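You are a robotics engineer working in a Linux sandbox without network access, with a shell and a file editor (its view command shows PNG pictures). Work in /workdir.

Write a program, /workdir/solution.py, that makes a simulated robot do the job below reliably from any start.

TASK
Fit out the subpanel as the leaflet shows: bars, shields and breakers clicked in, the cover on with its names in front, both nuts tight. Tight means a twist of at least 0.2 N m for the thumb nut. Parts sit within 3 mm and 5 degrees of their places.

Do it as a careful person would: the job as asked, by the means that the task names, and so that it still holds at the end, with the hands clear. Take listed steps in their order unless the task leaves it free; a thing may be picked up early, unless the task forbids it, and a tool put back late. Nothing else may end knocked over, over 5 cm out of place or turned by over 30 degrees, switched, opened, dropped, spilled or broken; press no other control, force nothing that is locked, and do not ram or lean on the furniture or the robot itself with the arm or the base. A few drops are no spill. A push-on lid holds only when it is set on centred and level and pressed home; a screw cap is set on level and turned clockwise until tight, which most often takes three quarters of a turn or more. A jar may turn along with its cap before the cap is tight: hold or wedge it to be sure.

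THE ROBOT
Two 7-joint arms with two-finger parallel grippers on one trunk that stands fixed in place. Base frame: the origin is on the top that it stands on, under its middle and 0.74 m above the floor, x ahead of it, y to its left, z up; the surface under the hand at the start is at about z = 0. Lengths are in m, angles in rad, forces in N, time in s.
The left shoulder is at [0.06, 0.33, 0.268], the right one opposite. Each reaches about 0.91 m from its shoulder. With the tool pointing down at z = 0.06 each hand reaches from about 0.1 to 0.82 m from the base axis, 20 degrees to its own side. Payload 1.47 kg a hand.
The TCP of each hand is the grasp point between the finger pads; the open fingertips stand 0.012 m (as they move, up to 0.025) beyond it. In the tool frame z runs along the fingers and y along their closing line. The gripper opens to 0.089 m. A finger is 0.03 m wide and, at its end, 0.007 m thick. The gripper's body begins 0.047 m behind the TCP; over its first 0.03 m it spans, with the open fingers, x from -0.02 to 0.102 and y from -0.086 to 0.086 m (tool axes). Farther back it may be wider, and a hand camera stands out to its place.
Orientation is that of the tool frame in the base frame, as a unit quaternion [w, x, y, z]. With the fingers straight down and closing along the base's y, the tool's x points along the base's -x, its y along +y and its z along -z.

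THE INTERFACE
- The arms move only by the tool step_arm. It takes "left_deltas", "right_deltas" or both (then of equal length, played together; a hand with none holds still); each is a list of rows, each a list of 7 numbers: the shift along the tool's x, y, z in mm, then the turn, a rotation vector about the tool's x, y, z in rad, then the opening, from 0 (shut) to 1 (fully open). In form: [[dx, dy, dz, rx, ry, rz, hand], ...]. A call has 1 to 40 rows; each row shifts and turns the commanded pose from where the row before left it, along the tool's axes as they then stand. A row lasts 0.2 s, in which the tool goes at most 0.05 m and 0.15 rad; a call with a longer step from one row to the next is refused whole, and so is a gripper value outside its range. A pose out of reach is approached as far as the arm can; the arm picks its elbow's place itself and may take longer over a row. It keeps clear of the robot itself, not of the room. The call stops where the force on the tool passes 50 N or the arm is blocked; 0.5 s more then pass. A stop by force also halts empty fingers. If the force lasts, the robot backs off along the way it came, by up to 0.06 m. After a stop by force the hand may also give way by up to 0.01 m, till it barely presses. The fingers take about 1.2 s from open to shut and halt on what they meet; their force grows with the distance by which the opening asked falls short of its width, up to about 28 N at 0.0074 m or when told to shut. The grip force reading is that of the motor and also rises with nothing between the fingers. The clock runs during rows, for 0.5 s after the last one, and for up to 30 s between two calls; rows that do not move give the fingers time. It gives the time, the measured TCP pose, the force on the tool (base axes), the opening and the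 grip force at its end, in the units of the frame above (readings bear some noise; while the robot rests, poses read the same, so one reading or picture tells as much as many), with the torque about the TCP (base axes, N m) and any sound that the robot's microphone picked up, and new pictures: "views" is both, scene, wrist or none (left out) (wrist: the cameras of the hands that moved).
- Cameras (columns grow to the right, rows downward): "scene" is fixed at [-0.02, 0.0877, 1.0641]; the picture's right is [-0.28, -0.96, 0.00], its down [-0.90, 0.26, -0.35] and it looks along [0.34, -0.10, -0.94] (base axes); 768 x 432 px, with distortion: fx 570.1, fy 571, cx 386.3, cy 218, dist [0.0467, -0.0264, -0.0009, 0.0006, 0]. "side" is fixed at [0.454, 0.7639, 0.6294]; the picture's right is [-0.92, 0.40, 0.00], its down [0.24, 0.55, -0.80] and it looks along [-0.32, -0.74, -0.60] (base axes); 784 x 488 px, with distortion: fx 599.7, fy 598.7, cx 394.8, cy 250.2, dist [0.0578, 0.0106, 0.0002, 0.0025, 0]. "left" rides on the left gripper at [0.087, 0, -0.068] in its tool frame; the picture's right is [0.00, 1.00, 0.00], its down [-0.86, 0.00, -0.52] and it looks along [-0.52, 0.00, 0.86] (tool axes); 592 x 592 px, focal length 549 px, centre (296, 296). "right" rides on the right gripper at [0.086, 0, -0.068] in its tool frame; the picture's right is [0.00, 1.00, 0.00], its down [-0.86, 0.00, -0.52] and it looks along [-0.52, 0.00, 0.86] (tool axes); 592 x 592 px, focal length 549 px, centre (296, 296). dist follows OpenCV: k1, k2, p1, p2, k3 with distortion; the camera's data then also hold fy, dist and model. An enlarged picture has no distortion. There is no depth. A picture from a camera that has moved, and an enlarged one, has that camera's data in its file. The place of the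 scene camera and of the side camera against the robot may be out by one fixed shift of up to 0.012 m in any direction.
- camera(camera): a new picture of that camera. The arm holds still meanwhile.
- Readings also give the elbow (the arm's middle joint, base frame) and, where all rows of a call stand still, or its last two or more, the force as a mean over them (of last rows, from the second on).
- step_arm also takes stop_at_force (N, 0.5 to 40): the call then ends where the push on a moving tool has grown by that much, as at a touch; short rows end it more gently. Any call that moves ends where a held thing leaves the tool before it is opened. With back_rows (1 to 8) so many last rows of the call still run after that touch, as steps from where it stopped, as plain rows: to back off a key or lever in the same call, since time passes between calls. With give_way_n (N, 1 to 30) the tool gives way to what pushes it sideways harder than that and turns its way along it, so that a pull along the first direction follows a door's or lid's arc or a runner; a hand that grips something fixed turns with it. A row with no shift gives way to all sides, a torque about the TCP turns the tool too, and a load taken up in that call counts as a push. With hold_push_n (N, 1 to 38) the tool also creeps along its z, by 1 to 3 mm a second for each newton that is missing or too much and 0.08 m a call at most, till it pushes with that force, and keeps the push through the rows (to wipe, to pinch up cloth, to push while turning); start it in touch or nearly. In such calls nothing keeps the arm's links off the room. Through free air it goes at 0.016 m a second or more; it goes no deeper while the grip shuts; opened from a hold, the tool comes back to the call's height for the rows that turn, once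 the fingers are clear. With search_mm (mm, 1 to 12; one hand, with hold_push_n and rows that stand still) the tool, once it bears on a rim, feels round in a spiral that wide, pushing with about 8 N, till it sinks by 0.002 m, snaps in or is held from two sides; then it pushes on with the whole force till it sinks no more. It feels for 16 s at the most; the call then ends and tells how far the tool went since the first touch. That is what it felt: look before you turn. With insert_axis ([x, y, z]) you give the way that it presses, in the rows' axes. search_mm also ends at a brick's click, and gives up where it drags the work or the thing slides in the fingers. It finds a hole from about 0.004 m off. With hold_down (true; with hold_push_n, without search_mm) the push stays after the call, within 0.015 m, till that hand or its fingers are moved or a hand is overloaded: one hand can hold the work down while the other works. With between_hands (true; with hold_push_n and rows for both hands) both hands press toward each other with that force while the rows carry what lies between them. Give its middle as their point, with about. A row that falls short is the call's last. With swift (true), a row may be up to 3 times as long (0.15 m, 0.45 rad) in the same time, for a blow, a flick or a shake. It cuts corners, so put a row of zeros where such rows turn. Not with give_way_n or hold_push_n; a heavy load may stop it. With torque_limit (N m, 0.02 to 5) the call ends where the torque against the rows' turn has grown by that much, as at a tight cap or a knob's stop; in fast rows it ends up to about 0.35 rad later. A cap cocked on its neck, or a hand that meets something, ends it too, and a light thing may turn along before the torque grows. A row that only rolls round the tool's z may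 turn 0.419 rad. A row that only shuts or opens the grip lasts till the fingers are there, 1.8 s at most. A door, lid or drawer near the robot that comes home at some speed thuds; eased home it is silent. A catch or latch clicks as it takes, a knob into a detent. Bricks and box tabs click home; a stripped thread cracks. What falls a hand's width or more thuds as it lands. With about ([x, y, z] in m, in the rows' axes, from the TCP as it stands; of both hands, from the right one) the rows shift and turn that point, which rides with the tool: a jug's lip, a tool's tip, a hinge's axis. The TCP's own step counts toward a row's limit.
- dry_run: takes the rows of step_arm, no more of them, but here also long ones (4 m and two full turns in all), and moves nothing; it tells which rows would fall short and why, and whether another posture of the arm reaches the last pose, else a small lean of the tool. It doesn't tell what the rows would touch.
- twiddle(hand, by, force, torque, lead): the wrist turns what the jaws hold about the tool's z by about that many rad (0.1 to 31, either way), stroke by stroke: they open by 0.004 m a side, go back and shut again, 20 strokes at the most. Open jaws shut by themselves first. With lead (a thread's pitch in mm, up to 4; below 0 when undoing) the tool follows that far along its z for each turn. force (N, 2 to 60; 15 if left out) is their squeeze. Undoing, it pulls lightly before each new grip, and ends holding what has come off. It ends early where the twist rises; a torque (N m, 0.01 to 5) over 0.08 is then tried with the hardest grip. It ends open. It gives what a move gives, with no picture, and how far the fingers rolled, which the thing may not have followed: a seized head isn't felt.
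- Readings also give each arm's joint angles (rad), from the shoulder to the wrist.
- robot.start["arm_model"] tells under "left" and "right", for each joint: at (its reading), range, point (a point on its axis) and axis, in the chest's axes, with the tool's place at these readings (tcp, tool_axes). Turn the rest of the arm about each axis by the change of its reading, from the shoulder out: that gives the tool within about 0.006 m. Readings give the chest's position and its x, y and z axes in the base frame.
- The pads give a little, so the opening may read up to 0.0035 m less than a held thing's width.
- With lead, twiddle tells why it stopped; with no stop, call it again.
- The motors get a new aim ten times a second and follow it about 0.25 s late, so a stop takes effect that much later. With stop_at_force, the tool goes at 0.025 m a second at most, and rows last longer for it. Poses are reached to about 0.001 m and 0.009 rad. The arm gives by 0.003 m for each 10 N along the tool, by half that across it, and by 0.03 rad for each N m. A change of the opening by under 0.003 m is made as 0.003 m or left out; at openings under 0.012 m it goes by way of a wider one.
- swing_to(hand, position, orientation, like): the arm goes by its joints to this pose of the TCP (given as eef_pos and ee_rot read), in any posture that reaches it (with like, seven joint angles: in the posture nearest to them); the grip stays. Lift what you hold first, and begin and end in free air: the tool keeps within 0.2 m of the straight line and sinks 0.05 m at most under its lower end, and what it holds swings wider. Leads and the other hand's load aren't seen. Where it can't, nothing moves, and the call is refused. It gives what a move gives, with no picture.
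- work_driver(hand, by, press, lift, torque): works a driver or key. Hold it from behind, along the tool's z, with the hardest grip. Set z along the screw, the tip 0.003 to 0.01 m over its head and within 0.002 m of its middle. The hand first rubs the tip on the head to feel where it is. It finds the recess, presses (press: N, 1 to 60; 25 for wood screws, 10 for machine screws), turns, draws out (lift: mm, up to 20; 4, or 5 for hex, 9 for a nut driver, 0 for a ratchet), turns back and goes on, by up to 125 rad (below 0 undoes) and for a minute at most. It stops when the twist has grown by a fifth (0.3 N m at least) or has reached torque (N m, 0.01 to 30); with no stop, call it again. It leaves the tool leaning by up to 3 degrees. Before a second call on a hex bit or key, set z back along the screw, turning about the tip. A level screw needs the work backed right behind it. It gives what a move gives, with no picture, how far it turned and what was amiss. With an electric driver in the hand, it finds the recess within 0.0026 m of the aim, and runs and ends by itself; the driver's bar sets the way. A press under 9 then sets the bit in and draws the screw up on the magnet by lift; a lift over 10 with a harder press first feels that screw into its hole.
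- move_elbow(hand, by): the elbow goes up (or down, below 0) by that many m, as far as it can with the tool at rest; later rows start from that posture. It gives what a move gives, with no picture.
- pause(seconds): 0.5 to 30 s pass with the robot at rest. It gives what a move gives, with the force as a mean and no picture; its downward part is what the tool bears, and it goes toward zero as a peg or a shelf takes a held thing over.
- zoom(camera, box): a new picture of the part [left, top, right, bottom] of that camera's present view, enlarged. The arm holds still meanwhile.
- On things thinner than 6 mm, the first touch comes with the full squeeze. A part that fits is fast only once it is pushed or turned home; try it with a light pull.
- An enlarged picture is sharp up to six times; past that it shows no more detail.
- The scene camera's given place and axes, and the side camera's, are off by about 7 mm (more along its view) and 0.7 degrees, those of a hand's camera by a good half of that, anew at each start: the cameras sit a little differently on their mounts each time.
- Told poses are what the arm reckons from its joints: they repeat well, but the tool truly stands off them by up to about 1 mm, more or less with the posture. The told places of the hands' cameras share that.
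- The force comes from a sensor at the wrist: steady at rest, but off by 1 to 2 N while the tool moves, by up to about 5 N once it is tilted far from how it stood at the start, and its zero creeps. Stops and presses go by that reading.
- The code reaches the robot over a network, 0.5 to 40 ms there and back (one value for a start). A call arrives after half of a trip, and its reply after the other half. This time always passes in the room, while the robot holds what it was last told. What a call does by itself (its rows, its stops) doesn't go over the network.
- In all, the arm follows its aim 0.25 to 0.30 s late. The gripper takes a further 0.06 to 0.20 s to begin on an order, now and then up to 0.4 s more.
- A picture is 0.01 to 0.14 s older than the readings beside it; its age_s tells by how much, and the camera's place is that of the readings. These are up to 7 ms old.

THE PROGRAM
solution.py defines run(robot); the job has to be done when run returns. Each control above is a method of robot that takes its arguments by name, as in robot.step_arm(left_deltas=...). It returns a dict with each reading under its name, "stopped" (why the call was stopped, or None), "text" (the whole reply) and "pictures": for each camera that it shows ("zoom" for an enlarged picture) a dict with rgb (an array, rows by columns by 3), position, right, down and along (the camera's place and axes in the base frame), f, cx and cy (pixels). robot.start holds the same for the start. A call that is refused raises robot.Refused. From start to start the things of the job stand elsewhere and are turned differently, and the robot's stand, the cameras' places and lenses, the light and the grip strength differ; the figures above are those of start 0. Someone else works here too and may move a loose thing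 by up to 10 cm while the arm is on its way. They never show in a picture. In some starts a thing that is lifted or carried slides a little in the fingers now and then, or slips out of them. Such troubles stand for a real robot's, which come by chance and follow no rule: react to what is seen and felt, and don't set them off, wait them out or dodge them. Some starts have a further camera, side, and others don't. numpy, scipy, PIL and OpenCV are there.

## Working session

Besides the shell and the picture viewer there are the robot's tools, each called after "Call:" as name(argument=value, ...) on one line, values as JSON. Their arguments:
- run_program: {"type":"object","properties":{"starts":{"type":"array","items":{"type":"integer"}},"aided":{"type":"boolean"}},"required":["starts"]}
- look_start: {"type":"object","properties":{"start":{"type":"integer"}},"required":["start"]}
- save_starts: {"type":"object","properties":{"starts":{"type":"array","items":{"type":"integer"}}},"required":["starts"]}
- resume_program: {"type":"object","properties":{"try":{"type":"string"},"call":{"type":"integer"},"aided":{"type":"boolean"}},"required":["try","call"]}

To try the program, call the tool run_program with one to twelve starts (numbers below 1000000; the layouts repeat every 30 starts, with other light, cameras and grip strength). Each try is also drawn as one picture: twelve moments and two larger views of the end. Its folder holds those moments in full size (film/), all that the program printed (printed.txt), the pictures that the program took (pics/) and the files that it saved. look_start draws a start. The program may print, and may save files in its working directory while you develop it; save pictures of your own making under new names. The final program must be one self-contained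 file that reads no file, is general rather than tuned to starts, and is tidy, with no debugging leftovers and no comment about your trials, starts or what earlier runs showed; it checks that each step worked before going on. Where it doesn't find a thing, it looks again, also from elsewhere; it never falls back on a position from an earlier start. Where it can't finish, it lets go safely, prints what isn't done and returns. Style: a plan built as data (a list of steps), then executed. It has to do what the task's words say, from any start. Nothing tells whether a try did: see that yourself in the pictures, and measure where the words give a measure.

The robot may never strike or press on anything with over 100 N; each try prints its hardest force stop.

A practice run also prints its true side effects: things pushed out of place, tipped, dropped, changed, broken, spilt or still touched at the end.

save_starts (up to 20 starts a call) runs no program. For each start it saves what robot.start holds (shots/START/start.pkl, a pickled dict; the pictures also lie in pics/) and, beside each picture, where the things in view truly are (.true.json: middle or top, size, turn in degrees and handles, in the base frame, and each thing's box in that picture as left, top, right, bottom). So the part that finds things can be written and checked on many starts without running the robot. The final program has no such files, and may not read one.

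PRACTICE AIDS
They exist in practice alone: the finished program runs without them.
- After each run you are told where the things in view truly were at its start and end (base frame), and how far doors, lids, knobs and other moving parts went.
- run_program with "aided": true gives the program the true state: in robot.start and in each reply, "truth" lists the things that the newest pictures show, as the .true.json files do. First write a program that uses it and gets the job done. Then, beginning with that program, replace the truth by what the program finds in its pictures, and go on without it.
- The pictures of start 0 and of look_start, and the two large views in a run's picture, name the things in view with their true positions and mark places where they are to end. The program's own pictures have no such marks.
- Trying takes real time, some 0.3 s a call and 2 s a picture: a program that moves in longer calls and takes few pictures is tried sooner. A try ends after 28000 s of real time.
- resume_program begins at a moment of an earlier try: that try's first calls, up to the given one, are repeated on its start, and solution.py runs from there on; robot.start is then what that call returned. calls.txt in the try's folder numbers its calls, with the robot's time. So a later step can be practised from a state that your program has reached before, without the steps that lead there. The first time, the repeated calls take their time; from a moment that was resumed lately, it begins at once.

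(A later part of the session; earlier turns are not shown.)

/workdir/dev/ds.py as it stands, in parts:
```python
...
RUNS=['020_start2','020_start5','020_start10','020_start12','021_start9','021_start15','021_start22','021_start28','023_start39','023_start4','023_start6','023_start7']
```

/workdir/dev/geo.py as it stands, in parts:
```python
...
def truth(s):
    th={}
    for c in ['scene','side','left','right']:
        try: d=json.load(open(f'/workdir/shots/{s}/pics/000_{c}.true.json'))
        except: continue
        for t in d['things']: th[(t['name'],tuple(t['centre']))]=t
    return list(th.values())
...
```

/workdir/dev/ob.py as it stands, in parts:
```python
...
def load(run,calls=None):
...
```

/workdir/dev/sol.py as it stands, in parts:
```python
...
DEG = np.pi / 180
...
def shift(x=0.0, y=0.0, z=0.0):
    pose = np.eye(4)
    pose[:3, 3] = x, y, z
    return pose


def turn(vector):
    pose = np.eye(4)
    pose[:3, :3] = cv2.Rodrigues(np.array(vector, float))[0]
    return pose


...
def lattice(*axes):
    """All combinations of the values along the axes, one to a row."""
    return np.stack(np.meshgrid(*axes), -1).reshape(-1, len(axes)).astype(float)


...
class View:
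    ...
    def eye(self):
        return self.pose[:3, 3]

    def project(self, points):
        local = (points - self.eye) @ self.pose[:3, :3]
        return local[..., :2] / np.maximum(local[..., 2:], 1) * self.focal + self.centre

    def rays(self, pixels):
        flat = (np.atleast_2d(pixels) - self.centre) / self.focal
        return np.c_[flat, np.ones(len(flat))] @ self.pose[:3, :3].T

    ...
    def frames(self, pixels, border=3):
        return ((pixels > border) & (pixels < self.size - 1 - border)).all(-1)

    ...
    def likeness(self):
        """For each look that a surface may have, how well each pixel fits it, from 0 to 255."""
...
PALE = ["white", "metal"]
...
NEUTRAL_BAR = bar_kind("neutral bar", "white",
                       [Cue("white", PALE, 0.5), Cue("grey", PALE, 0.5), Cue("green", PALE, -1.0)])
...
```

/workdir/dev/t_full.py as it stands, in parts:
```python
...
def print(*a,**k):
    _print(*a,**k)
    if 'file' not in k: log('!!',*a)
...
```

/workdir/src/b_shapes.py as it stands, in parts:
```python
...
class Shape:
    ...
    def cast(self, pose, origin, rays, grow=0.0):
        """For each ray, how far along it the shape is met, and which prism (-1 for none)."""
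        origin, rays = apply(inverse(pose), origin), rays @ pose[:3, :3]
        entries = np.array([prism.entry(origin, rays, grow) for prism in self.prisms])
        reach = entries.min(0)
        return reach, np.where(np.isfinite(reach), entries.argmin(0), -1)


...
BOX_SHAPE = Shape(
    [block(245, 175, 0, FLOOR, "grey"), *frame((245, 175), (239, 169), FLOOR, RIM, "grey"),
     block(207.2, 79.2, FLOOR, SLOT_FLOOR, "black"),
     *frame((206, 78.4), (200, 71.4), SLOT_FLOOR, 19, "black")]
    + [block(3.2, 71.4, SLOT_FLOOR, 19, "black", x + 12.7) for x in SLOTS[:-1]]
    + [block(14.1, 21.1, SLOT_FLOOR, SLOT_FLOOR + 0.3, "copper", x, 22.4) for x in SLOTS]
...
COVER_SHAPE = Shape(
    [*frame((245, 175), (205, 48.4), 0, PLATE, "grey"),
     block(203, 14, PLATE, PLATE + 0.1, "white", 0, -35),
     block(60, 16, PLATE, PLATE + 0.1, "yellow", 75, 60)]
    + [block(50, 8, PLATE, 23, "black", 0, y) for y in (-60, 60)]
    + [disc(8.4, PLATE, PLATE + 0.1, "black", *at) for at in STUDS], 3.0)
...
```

Call:
run_program(starts=[8,11,13,14], aided=true)

```text
start 8: the program ran to its end; ended at 1099 s after 499 calls; force stops 0; side effects: none; picture: runs/028_start8/film.png
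truly, at the start (base frame, m): subpanel box middle [0.286, 0.013, 0.036], turned -103.0 degrees; panel cover middle [0.362, 0.303, 0.037], turned -91.0 degrees; neutral bar middle [0.216, 0.25, 0.02], turned -91.0 degrees; ground bar middle [0.223, 0.352, 0.015], turned -67.0 degrees; lug shield middle [0.206, -0.207, 0.019], turned 39.0 degrees; lug shield middle [0.204, -0.252, 0.019], turned -90.0 degrees; thirty amp breaker middle [0.399, -0.251, 0.039], turned -90.0 degrees; twenty amp breaker middle [0.286, -0.313, 0.039], turned -90.0 degrees; fifteen amp breaker middle [0.399, -0.375, 0.039], turned -90.0 degrees; fifteen amp breaker middle [0.286, -0.189, 0.039], turned -90.0 degrees; twenty amp breaker middle [0.399, -0.189, 0.039], turned -90.0 degrees; thirty amp breaker middle [0.286, -0.251, 0.039], turned -90.0 degrees; twenty amp breaker middle [0.415, -0.327, 0.021], turned -63.0 degrees; fifteen amp breaker middle [0.28, -0.388, 0.021], turned -29.0 degrees; thumb nut middle [0.204, -0.312, 0.017], turned -90.0 degrees; thumb nut middle [0.204, -0.372, 0.017], turned -90.0 degrees
truly, at the end (base frame, m): subpanel box middle [0.286, 0.012, 0.036], turned -103.0 degrees; panel cover middle [0.286, 0.013, 0.068], turned -103.0 degrees; neutral bar middle [0.241, 0.091, 0.033], turned -103.0 degrees; ground bar middle [0.218, -0.009, 0.033], turned 77.0 degrees; lug shield middle [0.352, 0.033, 0.032], turned -25.0 degrees; lug shield middle [0.336, -0.035, 0.032], turned -2.0 degrees; thirty amp breaker middle [0.277, -0.025, 0.044], turned -103.0 degrees; twenty amp breaker middle [0.283, 0.0, 0.044], turned -103.0 degrees; fifteen amp breaker middle [0.289, 0.025, 0.044], turned -103.0 degrees; fifteen amp breaker middle [0.294, 0.05, 0.044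], turned -103.0 degrees; twenty amp breaker middle [0.3, 0.074, 0.044], turned -103.0 degrees; thirty amp breaker middle [0.306, 0.099, 0.044], turned -103.0 degrees; twenty amp breaker middle [0.271, -0.049, 0.044], turned -103.0 degrees; fifteen amp breaker middle [0.265, -0.074, 0.044], turned -103.0 degrees; thumb nut middle [0.372, 0.098, 0.067], turned -41.0 degrees; thumb nut middle [0.2, -0.073, 0.067], turned -25.0 degrees
nut 2 tight: the thumb nut is not in the fingers
The subpanel is fitted out.

start 11: the program ran to its end; ended at 1145 s after 488 calls; force stops 0; side effects: none; picture: runs/028_start11/film.png
truly, at the start (base frame, m): subpanel box middle [0.322, 0.105, 0.036], turned -103.0 degrees; panel cover middle [0.357, 0.397, 0.037], turned -93.0 degrees; neutral bar middle [0.201, 0.331, 0.015], turned 40.0 degrees; ground bar middle [0.215, 0.458, 0.02], turned -93.0 degrees; lug shield middle [0.192, -0.086, 0.019], turned -90.0 degrees; lug shield middle [0.192, -0.146, 0.019], turned -90.0 degrees; thirty amp breaker middle [0.387, -0.145, 0.039], turned -90.0 degrees; twenty amp breaker middle [0.274, -0.207, 0.039], turned -90.0 degrees; fifteen amp breaker middle [0.387, -0.269, 0.039], turned -90.0 degrees; fifteen amp breaker middle [0.274, -0.083, 0.039], turned -90.0 degrees; twenty amp breaker middle [0.387, -0.083, 0.039], turned -90.0 degrees; thirty amp breaker middle [0.274, -0.145, 0.039], turned -90.0 degrees; twenty amp breaker middle [0.387, -0.207, 0.039], turned -90.0 degrees; fifteen amp breaker middle [0.274, -0.269, 0.039], turned -90.0 degrees; thumb nut middle [0.192, -0.206, 0.017], turned -90.0 degrees; thumb nut middle [0.192, -0.266, 0.017], turned -90.0 degrees
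truly, at the end (base frame, m): subpanel box middle [0.322, 0.105, 0.036], turned -103.0 degrees; panel cover middle [0.323, 0.104, 0.068], turned -103.0 degrees; neutral bar middle [0.277, 0.182, 0.033], turned 77.0 degrees; ground bar middle [0.254, 0.083, 0.033], turned 77.0 degrees; lug shield middle [0.388, 0.126, 0.032], turned -29.0 degrees; lug shield middle [0.373, 0.057, 0.032], turned -23.0 degrees; thirty amp breaker middle [0.313, 0.067, 0.044], turned -103.0 degrees; twenty amp breaker middle [0.336, 0.167, 0.044], turned -102.0 degrees; fifteen amp breaker middle [0.302, 0.018, 0.044], turned -103.0 degrees; fifteen amp breaker middle [0.33, 0.142, 0.044], turned -103.0 degrees; twenty amp breaker middle [0.308, 0.043, 0.044], turned -103.0 degrees; thirty amp breaker middle [0.341, 0.191, 0.044], turned -102.0 degrees; twenty amp breaker middle [0.319, 0.092, 0.044], turned -103.0 degrees; fifteen amp breaker middle [0.325, 0.117, 0.044], turned -103.0 degrees; thumb nut middle [0.407, 0.191, 0.067], turned 9.0 degrees; thumb nut middle [0.237, 0.018, 0.067], turned -40.0 degrees
20 A breaker in slot 2: the 20 A breaker is not in the fingers
nut 2 tight: the thumb nut is not in the fingers
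The subpanel is fitted out.

start 13: the program ran to its end; ended at 2578 s after 1083 calls; force stops 0; side effects: none; picture: runs/028_start13/film.png
truly, at the start (base frame, m): subpanel box middle [0.328, 0.04, 0.036], turned 173.0 degrees; panel cover middle [0.365, 0.313, 0.037], turned -90.0 degrees; neutral bar middle [0.22, 0.257, 0.02], turned -90.0 degrees; ground bar middle [0.22, 0.367, 0.02], turned -90.0 degrees; lug shield middle [0.225, -0.208, 0.019], turned -88.0 degrees; lug shield middle [0.247, -0.286, 0.019], turned -165.0 degrees; thirty amp breaker middle [0.422, -0.261, 0.039], turned -88.0 degrees; twenty amp breaker middle [0.311, -0.327, 0.039], turned -88.0 degrees; fifteen amp breaker middle [0.426, -0.385, 0.039], turned -88.0 degrees; fifteen amp breaker middle [0.307, -0.203, 0.039], turned -88.0 degrees; twenty amp breaker middle [0.42, -0.199, 0.039], turned -88.0 degrees; thirty amp breaker middle [0.309, -0.265, 0.039], turned -88.0 degrees; twenty amp breaker middle [0.424, -0.323, 0.039], turned -88.0 degrees; fifteen amp breaker middle [0.313, -0.389, 0.039], turned -88.0 degrees; thumb nut middle [0.229, -0.328, 0.017], turned -88.0 degrees; thumb nut middle [0.231, -0.388, 0.017], turned -88.0 degrees
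truly, at the end (base frame, m): subpanel box middle [0.328, 0.04, 0.036], turned 173.0 degrees; panel cover middle [0.365, 0.313, 0.037], turned -90.0 degrees; neutral bar middle [0.22, 0.257, 0.02], turned -90.0 degrees; ground bar middle [0.22, 0.367, 0.02], turned -90.0 degrees; lug shield middle [0.225, -0.208, 0.019], turned -88.0 degrees; lug shield middle [0.247, -0.286, 0.019], turned -165.0 degrees; thirty amp breaker middle [0.422, -0.261, 0.039], turned -88.0 degrees; twenty amp breaker middle [0.311, -0.327, 0.039], turned -88.0 degrees; fifteen amp breaker middle [0.426, -0.385, 0.039], turned -88.0 degrees; fifteen amp breaker middle [0.307, -0.203, 0.039], turned -88.0 degrees; twenty amp breaker middle [0.42, -0.199, 0.039], turned -88.0 degrees; thirty amp breaker middle [0.309, -0.265, 0.039], turned -88.0 degrees; twenty amp breaker middle [0.424, -0.323, 0.039], turned -88.0 degrees; fifteen amp breaker middle [0.313, -0.389, 0.039], turned -88.0 degrees; thumb nut middle [0.229, -0.328, 0.017], turned -88.0 degrees; thumb nut middle [0.231, -0.388, 0.017], turned -88.0 degrees
neutral bar in the white socket: the right hand has no free way
neutral bar in the white socket: the right hand has no free way
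neutral bar in the white socket: the neutral bar is not where it was
neutral bar in the white socket: not found: neutral bar
neutral bar in the white socket: not found: neutral bar
neutral bar in the white socket: not found: neutral bar
neutral bar in the white socket: not found: neutral bar
neutral bar in the white socket: not found: neutral bar
Stopping: neutral bar in the white socket failed 8 times.
Not done: neutral bar in the white socket; ground bar in the green socket; shield on lug 1; shield on lug 2; 30 A breaker in slot 1; 20 A breaker in slot 2; 15 A breaker in slot 3; 15 A breaker in slot 4; 20 A breaker in slot 5; 30 A breaker in slot 6; 20 A breaker in slot 7; 15 A breaker in slot 8; cover on; nut 1 tight; nut 2 tight

start 14: the program ran to its end; ended at 1241 s after 571 calls; force stops 0; side effects: none; picture: runs/028_start14/film.png
truly, at the start (base frame, m): subpanel box middle [0.31, 0.07, 0.036], turned -91.0 degrees; panel cover middle [0.372, 0.339, 0.037], turned -88.0 degrees; neutral bar middle [0.229, 0.28, 0.02], turned -88.0 degrees; ground bar middle [0.226, 0.39, 0.02], turned -88.0 degrees; lug shield middle [0.221, -0.159, 0.019], turned 85.0 degrees; lug shield middle [0.212, -0.219, 0.019], turned -87.0 degrees; thirty amp breaker middle [0.407, -0.207, 0.039], turned -87.0 degrees; twenty amp breaker middle [0.297, -0.275, 0.039], turned -87.0 degrees; fifteen amp breaker middle [0.393, -0.344, 0.021], turned 34.0 degrees; fifteen amp breaker middle [0.306, -0.139, 0.021], turned 108.0 degrees; twenty amp breaker middle [0.403, -0.145, 0.039], turned -87.0 degrees; thirty amp breaker middle [0.294, -0.213, 0.039], turned -87.0 degrees; twenty amp breaker middle [0.41, -0.269, 0.039], turned -87.0 degrees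; fifteen amp breaker middle [0.301, -0.337, 0.039], turned -87.0 degrees; thumb nut middle [0.215, -0.279, 0.017], turned -87.0 degrees; thumb nut middle [0.219, -0.339, 0.017], turned -87.0 degrees
truly, at the end (base frame, m): subpanel box middle [0.31, 0.07, 0.036], turned -91.0 degrees; panel cover middle [0.31, 0.07, 0.068], turned -91.0 degrees; lug shield middle [0.371, 0.104, 0.032], turned 158.0 degrees; lug shield middle [0.37, 0.034, 0.032], turned -117.0 degrees; thirty amp breaker middle [0.31, 0.032, 0.044], turned -90.0 degrees; twenty amp breaker middle [0.311, 0.134, 0.044], turned -90.0 degrees; fifteen amp breaker middle [0.31, 0.083, 0.044], turned -90.0 degrees; fifteen amp breaker middle [0.309, -0.019, 0.044], turned -91.0 degrees; twenty amp breaker middle [0.31, 0.007, 0.044], turned -90.0 degrees; thirty amp breaker middle [0.311, 0.159, 0.044], turned -91.0 degrees; twenty amp breaker middle [0.31, 0.057, 0.044], turned -90.0 degrees; fifteen amp breaker middle [0.311, 0.108, 0.044], turned -91.0 degrees; thumb nut middle [0.375, 0.172, 0.067], turned 23.0 degrees; thumb nut middle [0.245, -0.032, 0.067], turned -30.0 degrees; orange plug middle [0.504, 0.513, 0.016], turned -139.0 degrees
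ground bar in the green socket: the ground bar is not in the fingers
15 A breaker in slot 4: the 15 A breaker is not in the fingers
20 A breaker in slot 5: the 20 A breaker does not go into its seat
20 A breaker in slot 5: the 20 A breaker is not in the fingers
The subpanel is fitted out.
```

```bash
cd /workdir/dev; grep -a "seen\|found\|survey\|take\|!!\|fit \|missing" ../runs/028_start13/log.txt | grep -av "breaker\|shield\|nut" | sed 's/  */ /g' | cut -c1-150 | head -42
```

```text
 seen box [7] 0.82 0.79/0.70 [333 40 30] ERR [ 5.3 0.5 -5.6] tilt 0/0
 seen leaflet [13] 0.77 0.54/0.82 [584 9 132] 
 seen box [16] 0.86 0.81/0.80 [333 37 31] ERR [ 4.5 -2.7 -5. ] tilt 0/1
 seen box [19] 0.85 0.77/0.79 [330 45 31] ERR [ 2.4 5. -4.9] tilt 0/0
 seen box [22] 0.86 0.80/0.80 [322 42 31] ERR [-5.6 2.3 -5.2] tilt 0/1
 seen box [25] 0.83 0.70/0.81 [325 35 31] ERR [-3.2 -5.2 -4.9] tilt 0/0
 seen cover [28, 31] 0.86 0.68/0.94 [365 313 36] ERR [-0.4 -0.4 -1. ] tilt 0/0
 found cover [364.6 312.6 36. ] ERR [-0.4 -0.4 -1. ] tilt 0/0
 seen ground bar [28, 31] 0.67 0.41/0.75 [219 367 19] ERR [-0.6 0.4 -1.1] tilt 0/0
 seen ground bar [28, 31] 0.32 0.23/0.70 [570 340 28] ERR [349.5 -26.9 8.3] tilt 0/63
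 seen ground bar [28, 31] 0.33 0.21/0.80 [526 341 103] ERR [305.8 -25.9 83.2] tilt 0/109
 seen ground bar [28, 31] 0.21 0.16/0.47 [223 353 31] ERR [ 3.5 -14.2 11.2] tilt 0/0
 seen ground bar [35, 39, 43] 0.76 0.52/0.83 [219 367 19] ERR [-0.6 0.4 -0.8] tilt 0/0
 found ground bar [219.4 367.4 19.2] ERR [-0.6 0.4 -0.8] tilt 0/0
 seen neutral bar [28, 31] 0.00 0.59/0.22 [354 425 20] ERR [134.4 167.5 0.4] tilt 0/87
 seen neutral bar [28, 31] 0.00 0.60/0.05 [380 200 22] ERR [159.5 -57.4 2. ] tilt 0/90
 seen neutral bar [28, 31] 0.00 0.54/0.00 [401 228 21] ERR [180.8 -28.7 1. ] tilt 0/93
 seen neutral bar [28, 31] 0.00 0.44/0.00 [401 253 24] ERR [181.3 -3.9 3.9] tilt 0/106
 fit cover [-0.1 -0.09 0.21] [0.1 0.01 0. ] 0.67/0.94 ERR [-0.5 -0.5 -0.8] tilt 0/0
 fit ground bar [-0.1 0.1 -0.47] [0.01 0.03 0.2 ] 0.44/0.74 ERR [-0.7 0.4 -1.2] tilt 0/0
 seen neutral bar [47, 50] 0.00 0.00/0.49 [366 197 22] ERR [146. -59.6 1.7] tilt 0/90
 seen neutral bar [47, 50] 0.00 0.51/0.00 [401 256 23] ERR [181.5 -0.7 3.1] tilt 0/92
 seen neutral bar [47, 50] 0.00 0.49/0.00 [288 319 21] ERR [68.4 62.3 1.3] tilt 0/91
 seen neutral bar [47, 50] 0.00 0.62/0.12 [390 430 17] ERR [170.4 173. -2.8] tilt 0/144
 fit ground bar [-0.55 -0.3 -1.25] [ 0. 0.01 -0.11] 0.31/0.81 ERR [-1.1 0. -2. ] tilt 0/0
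 seen neutral bar [53, 56] 0.47 0.53/0.33 [363 426 22] ERR [143.5 169. 1.6] tilt 0/89
 seen neutral bar [53, 56] 0.00 0.43/0.02 [399 290 24] ERR [179.4 33.4 4. ] tilt 0/90
 seen neutral bar [53, 56] 0.00 0.36/0.21 [390 322 81] ERR [170.5 65.4 60.6] tilt 0/90
 seen neutral bar [53, 56] 0.30 0.70/0.12 [400 274 23] ERR [180.4 17.4 2.7] tilt 0/85
 seen neutral bar [59, 62, 65] 0.00 0.54/0.11 [374 425 24] ERR [154.3 167.9 4.1] tilt 0/90
 fit ground bar [ 0.03 -0.16 0.2 ] [ 0.04 -0.1 -0.08] 0.52/0.75 ERR [-0.6 0.2 -0.6] tilt 0/0
 seen neutral bar [68, 71] 0.47 0.61/0.48 [285 305 24] ERR [65.5 48.5 4.5] tilt 0/99
 seen neutral bar [68, 71] 0.53 0.57/0.73 [286 341 20] ERR [66. 83.7 -0.1] tilt 0/98
 seen neutral bar [68, 71] 0.00 0.32/0.28 [279 296 78] ERR [59.4 38.6 58.5] tilt 0/90
 seen neutral bar [68, 71] 0.00 0.18/0.11 [281 123 11] ERR [ 61.4 -134.1 -9.2] tilt 0/6
 seen neutral bar [74, 77, 80] 0.33 0.53/0.49 [281 328 18] ERR [61.3 71.1 -1.7] tilt 0/176
 fit cover [-0.29 0.18 -0.22] [ 0.21 0.47 -0.05] 0.69/0.92 ERR [-0.6 -0.2 -1.3] tilt 0/0
 seen neutral bar [83, 87] 0.00 0.29/0.20 [312 347 66] ERR [91.8 90.2 46.3] tilt 0/90
 seen neutral bar [83, 87] 0.62 0.75/0.98 [286 339 23] ERR [66.1 82.3 2.5] tilt 0/109
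 seen neutral bar [83, 87] 0.06 0.00/0.46 [443 260 20] ERR [223. 2.5 -0.2] tilt 0/88
 seen neutral bar [83, 87] 0.22 0.64/0.00 [354 425 23] ERR [133.8 168.3 2.7] tilt 0/90
 seen neutral bar [91, 94, 97] 0.00 0.15/0.59 [281 336 15] ERR [60.7 78.7 -5.2] tilt 0/174
```

```bash
cd /workdir/dev; cat > q.py <<'E'
from ob import *
V=load('028_start13',[28,31,35,83])
top=np.hstack([cv2.resize(v.rgb[...,::-1].astype(np.uint8),(440,440)) for v in V.values()])
bot=np.hstack([cv2.resize(np.dstack([v.likeness['grey'],v.likeness['white'],v.likeness['green']]),(440,440)) for v in V.values()])
cv2.imwrite('/tmp/m.png',np.vstack([top,bot]))
for v in V.values():
    for p in ((220,257,30),(220,261,30),(215.2,257,21),(224.8,257,21),(240,257,9),(365,230,33)):
        q=v.project(np.array(p,float))
        if v.frames(q): c=v.rgb[int(q[1]+.5),int(q[0]+.5)]; print(cv2.cvtColor(c[None,None]/255,cv2.COLOR_RGB2HSV)[0,0],end=' ')
    print()
E
python3 q.py; grep -a "found neutral" -B1 ../runs/028_start13/log.txt | head -4
```

```text
[21.67  0.13  0.59] [21.4   0.11  0.78] [22.66  0.15  0.66] [26.76  0.22  0.65] [26.59  0.47  0.54] [26.79  0.45  0.5 ] 
[22.15  0.12  0.79] [21.5   0.12  0.79] [21.85  0.12  0.76] [25.79  0.23  0.61] [26.06  0.45  0.56] [26.52  0.44  0.47] 
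[23.31  0.13  0.73] [20.43  0.18  0.44] [27.46  0.2   0.64] [25.81  0.22  0.6 ] [26.79  0.46  0.53] 
[27.47  0.5   0.48] [27.57  0.45  0.42] 
   seen neutral bar [176, 179] 0.63 0.50/0.53 [ -75 -116   50] ERR [-295.5 -373.3   30.1] tilt 0/82
   found neutral bar [ -75.5 -116.3   50.1] ERR [-295.5 -373.3   30.1] tilt 0/82
```

View /tmp/m.png

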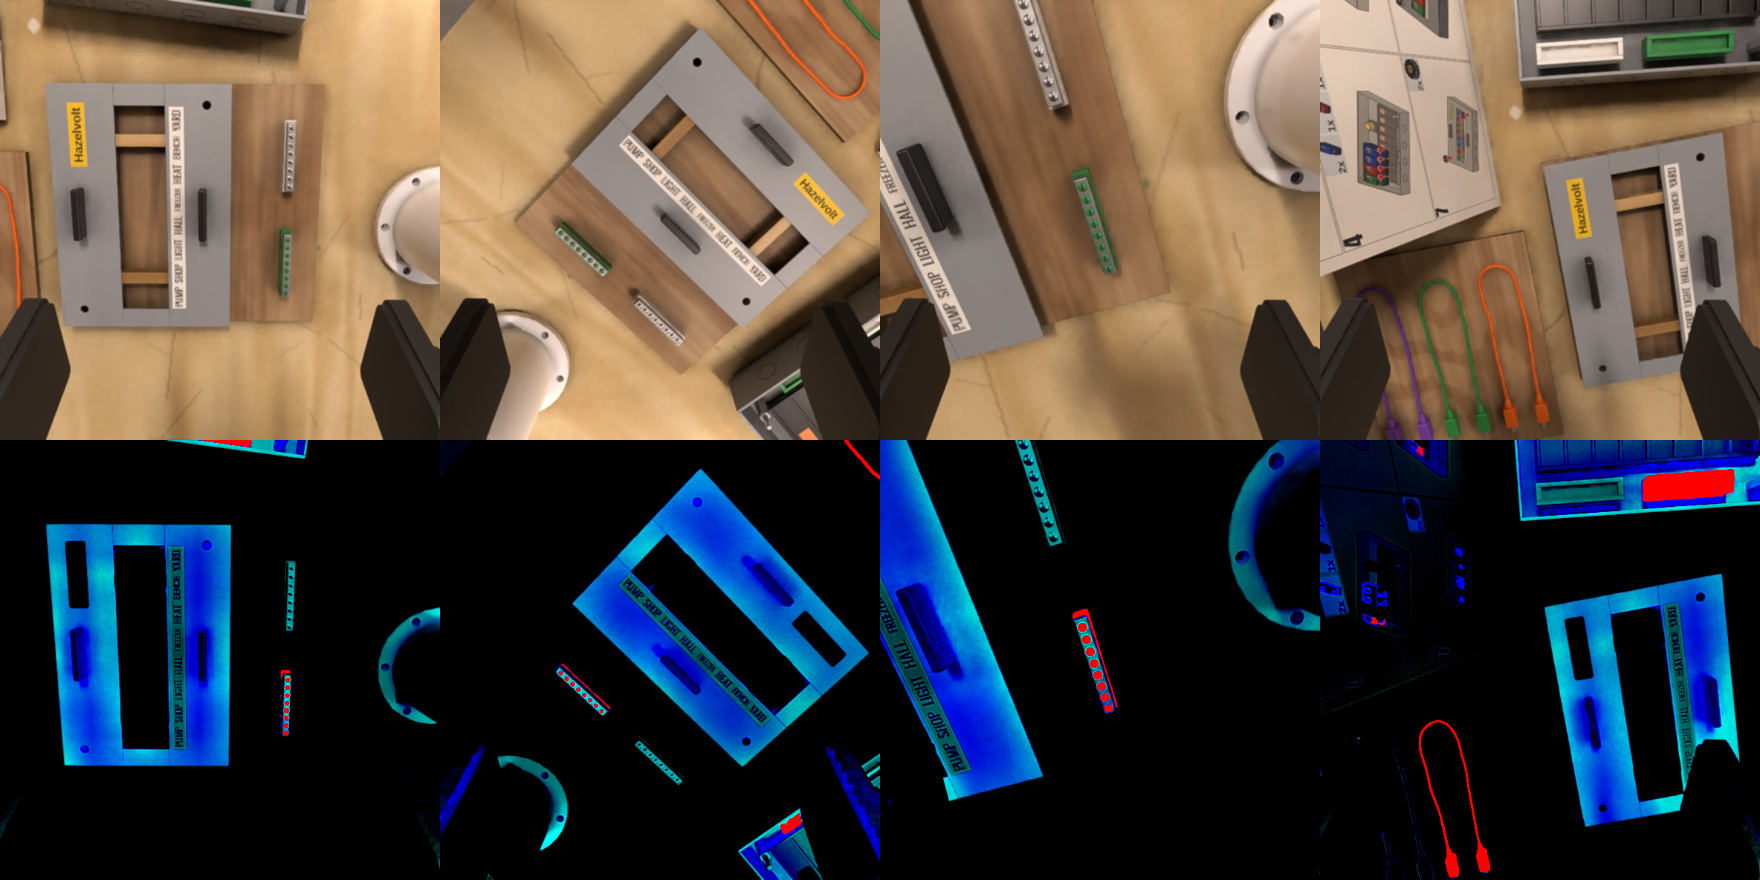

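```bash
cd /workdir/dev; cat > q.py <<'E'
from ds import *
def chroma(vs,shape,pose,cols):
    P=[]
    for v in vs:
        px=lattice(range(4,590,3),range(4,590,3)); rays=v.rays(px); reach,c=v.cast(rays,[(shape,pose)],0.0)
        up=v.cast(rays,[(shape,shift(z=.2)@pose)],0.0)[0]<reach-0.1
        px=px[np.isin(c,cols)&up].astype(int); P.append(v.rgb[px[:,1],px[:,0]])
    P=np.vstack(P)
    if len(P)<20: return np.full(3,np.nan)
    return np.r_[np.median(P[:,0]/(P[:,1]+.1)),np.median(P[:,2]/(P[:,1]+.1)),np.median(P[:,1])/255]
R=[]
for run in RUNS+['028_start8','028_start11','028_start13','028_start14']:
    V=load(run,list(range(1,34 if run<'028' else 52))); s=int(run[9:]); last=V[max(V)]
    for side in ('left','right'):
        vs=[v for v in V.values() if v.o['side']==side]; 
        if not vs or np.allclose(vs[-1].o['mount'],np.eye(4)): continue
        for v in vs: v.pose=v.told@vs[-1].o['mount']
        B=last.things[0].pose; t=[t for t in geo.truth(s%30) if t['name']=='neutral bar'][0]
        T=shift(*np.array(t['centre'][:2])*1000,9)@turn(Z*t['yaw']*DEG)
        row=np.r_[chroma(vs,BOX_SHAPE,B,['grey']),chroma(vs,BOX_SHAPE,B,['white']),chroma(vs,BOX_SHAPE,B,['black']),chroma(vs,COVER_SHAPE,last.things[2].pose,['grey']),chroma(vs,NEUTRAL_BAR.shape,T,PALE)*(np.nan if t['tilt'] else 1)]
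        print(run[4:],side[0],' '.join('%3.0f'%(100*x)+' |'*(i%3==2) for i,x in enumerate(row))); R.append(row)
print(np.nanmean(R,0)); print(np.nanstd(R,0))
E
python3 q.py
```

```text
start2 l  94 104  29 |  99  99  80 |  98 103  15 |  95 104  53 |  99  99  54 |
start5 l  99 102  35 | 102  97  84 | 103 101  21 |  99 102  55 | 105  95  47 |
start10 l  93 107  35 |  98 101  84 |  97 106  21 |  94 107  50 | nan nan nan |
start10 r  96 105  32 | 100  99  80 |  99 104  19 |  96 104  42 | nan nan nan |
start12 l  94 101  34 |  99  97  85 |  98 100  20 |  95 101  50 |  99  96  47 |
start9 l  93 104  44 |  99 100  97 |  96 103  28 |  94 104  64 |  99  99  64 |
start15 l  95 101  36 | 100  97  89 | 100 100  18 |  96 101  59 | 100  98  67 |
start22 l  97 105  33 | 100  99  80 | 100 105  21 |  97 105  45 | 103  98  40 |
start28 l  98 105  43 | 102  99  76 | 102 105  27 |  98 105  58 | 102 101  67 |
start39 l  94 104  40 |  98  99  92 |  98 103  27 |  95 104  57 |  99 100  55 |
start4 l  94 104  35 |  99  99  81 |  98 104  21 |  95 104  51 |  99 100  50 |
start6 l  99  97  51 | 102  93  89 | 103  96  30 |  99  98  70 | 104  93  63 |
start7 l  95 101  36 | 100  95  77 |  99  99  19 |  96 100  53 | nan nan nan |
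start8 l  94 112  41 |  98 105  75 |  97 111  25 |  94 111  56 |  99 105  52 |
start8 r  91 111  35 |  97 103  42 |  94 110  22 |  92 109  40 | nan nan nan |
start11 l  96 105  32 | 100  98  56 | 101 103  18 |  97 104  54 | nan nan nan |
start11 r  95 106  24 | 102  96  27 |  99 105  14 |  96 103  41 | nan nan nan |
start13 l 108  96  35 | 110  92  79 | 113  94  21 | 107  96  53 | 111  93  57 |
start14 l  97 100  39 | 101  95  73 | 100  98  21 |  97 100  52 | 100  97  52 |
[0.96 1.04 0.36 1.   0.98 0.76 1.   1.03 0.21 0.96 1.03 0.53 1.01 0.98 0.55]
[0.03 0.04 0.06 0.03 0.03 0.17 0.04 0.04 0.04 0.03 0.03 0.07 0.03 0.03 0.08]
```

```bash
cd /workdir; ls; wc -l src/*.py; ls dev; ls runs | tail -20
```

```text
dev
pics
runs
shots
solution.py
src
start0
view
   98 src/a_geometry.py
  213 src/b_shapes.py
  278 src/c_vision.py
  302 src/c_vision2.py
  200 src/d_motion.py
  191 src/e_bench.py
  464 src/f_skills.py
  235 src/g_job.py
 1981 total
ba.py
ba004.pkl
build.sh
caps.py
comp.py
cx.sh
debug.py
dims.py
dims2.py
drop.sh
ds.py
ed.py
geo.py
gs.py
inject.py
kin.py
lg.sh
lib0.py
montage.py
nf.py
ob.py
ortho.py
pk.py
pl.py
probe_only.py
q.py
rc.py
sol.py
sweep.py
t1.py
t2.py
t3.py
t4.py
t_collect.py
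t_drop.py
t_full.py
t_phys.py
t_press.py
t_probe.py
t_room.py
t_settle.py
t_swing.py
tb.py
tb2.py
tf.py
tg.py
vt.py
020_start9
021_start15
021_start22
021_start28
021_start9
022_start31
022_start39
022_start45
023_start39
023_start4
023_start6
023_start7
024_start39
025_start39
026_start39
027_start4
028_start11
028_start13
028_start14
028_start8
```

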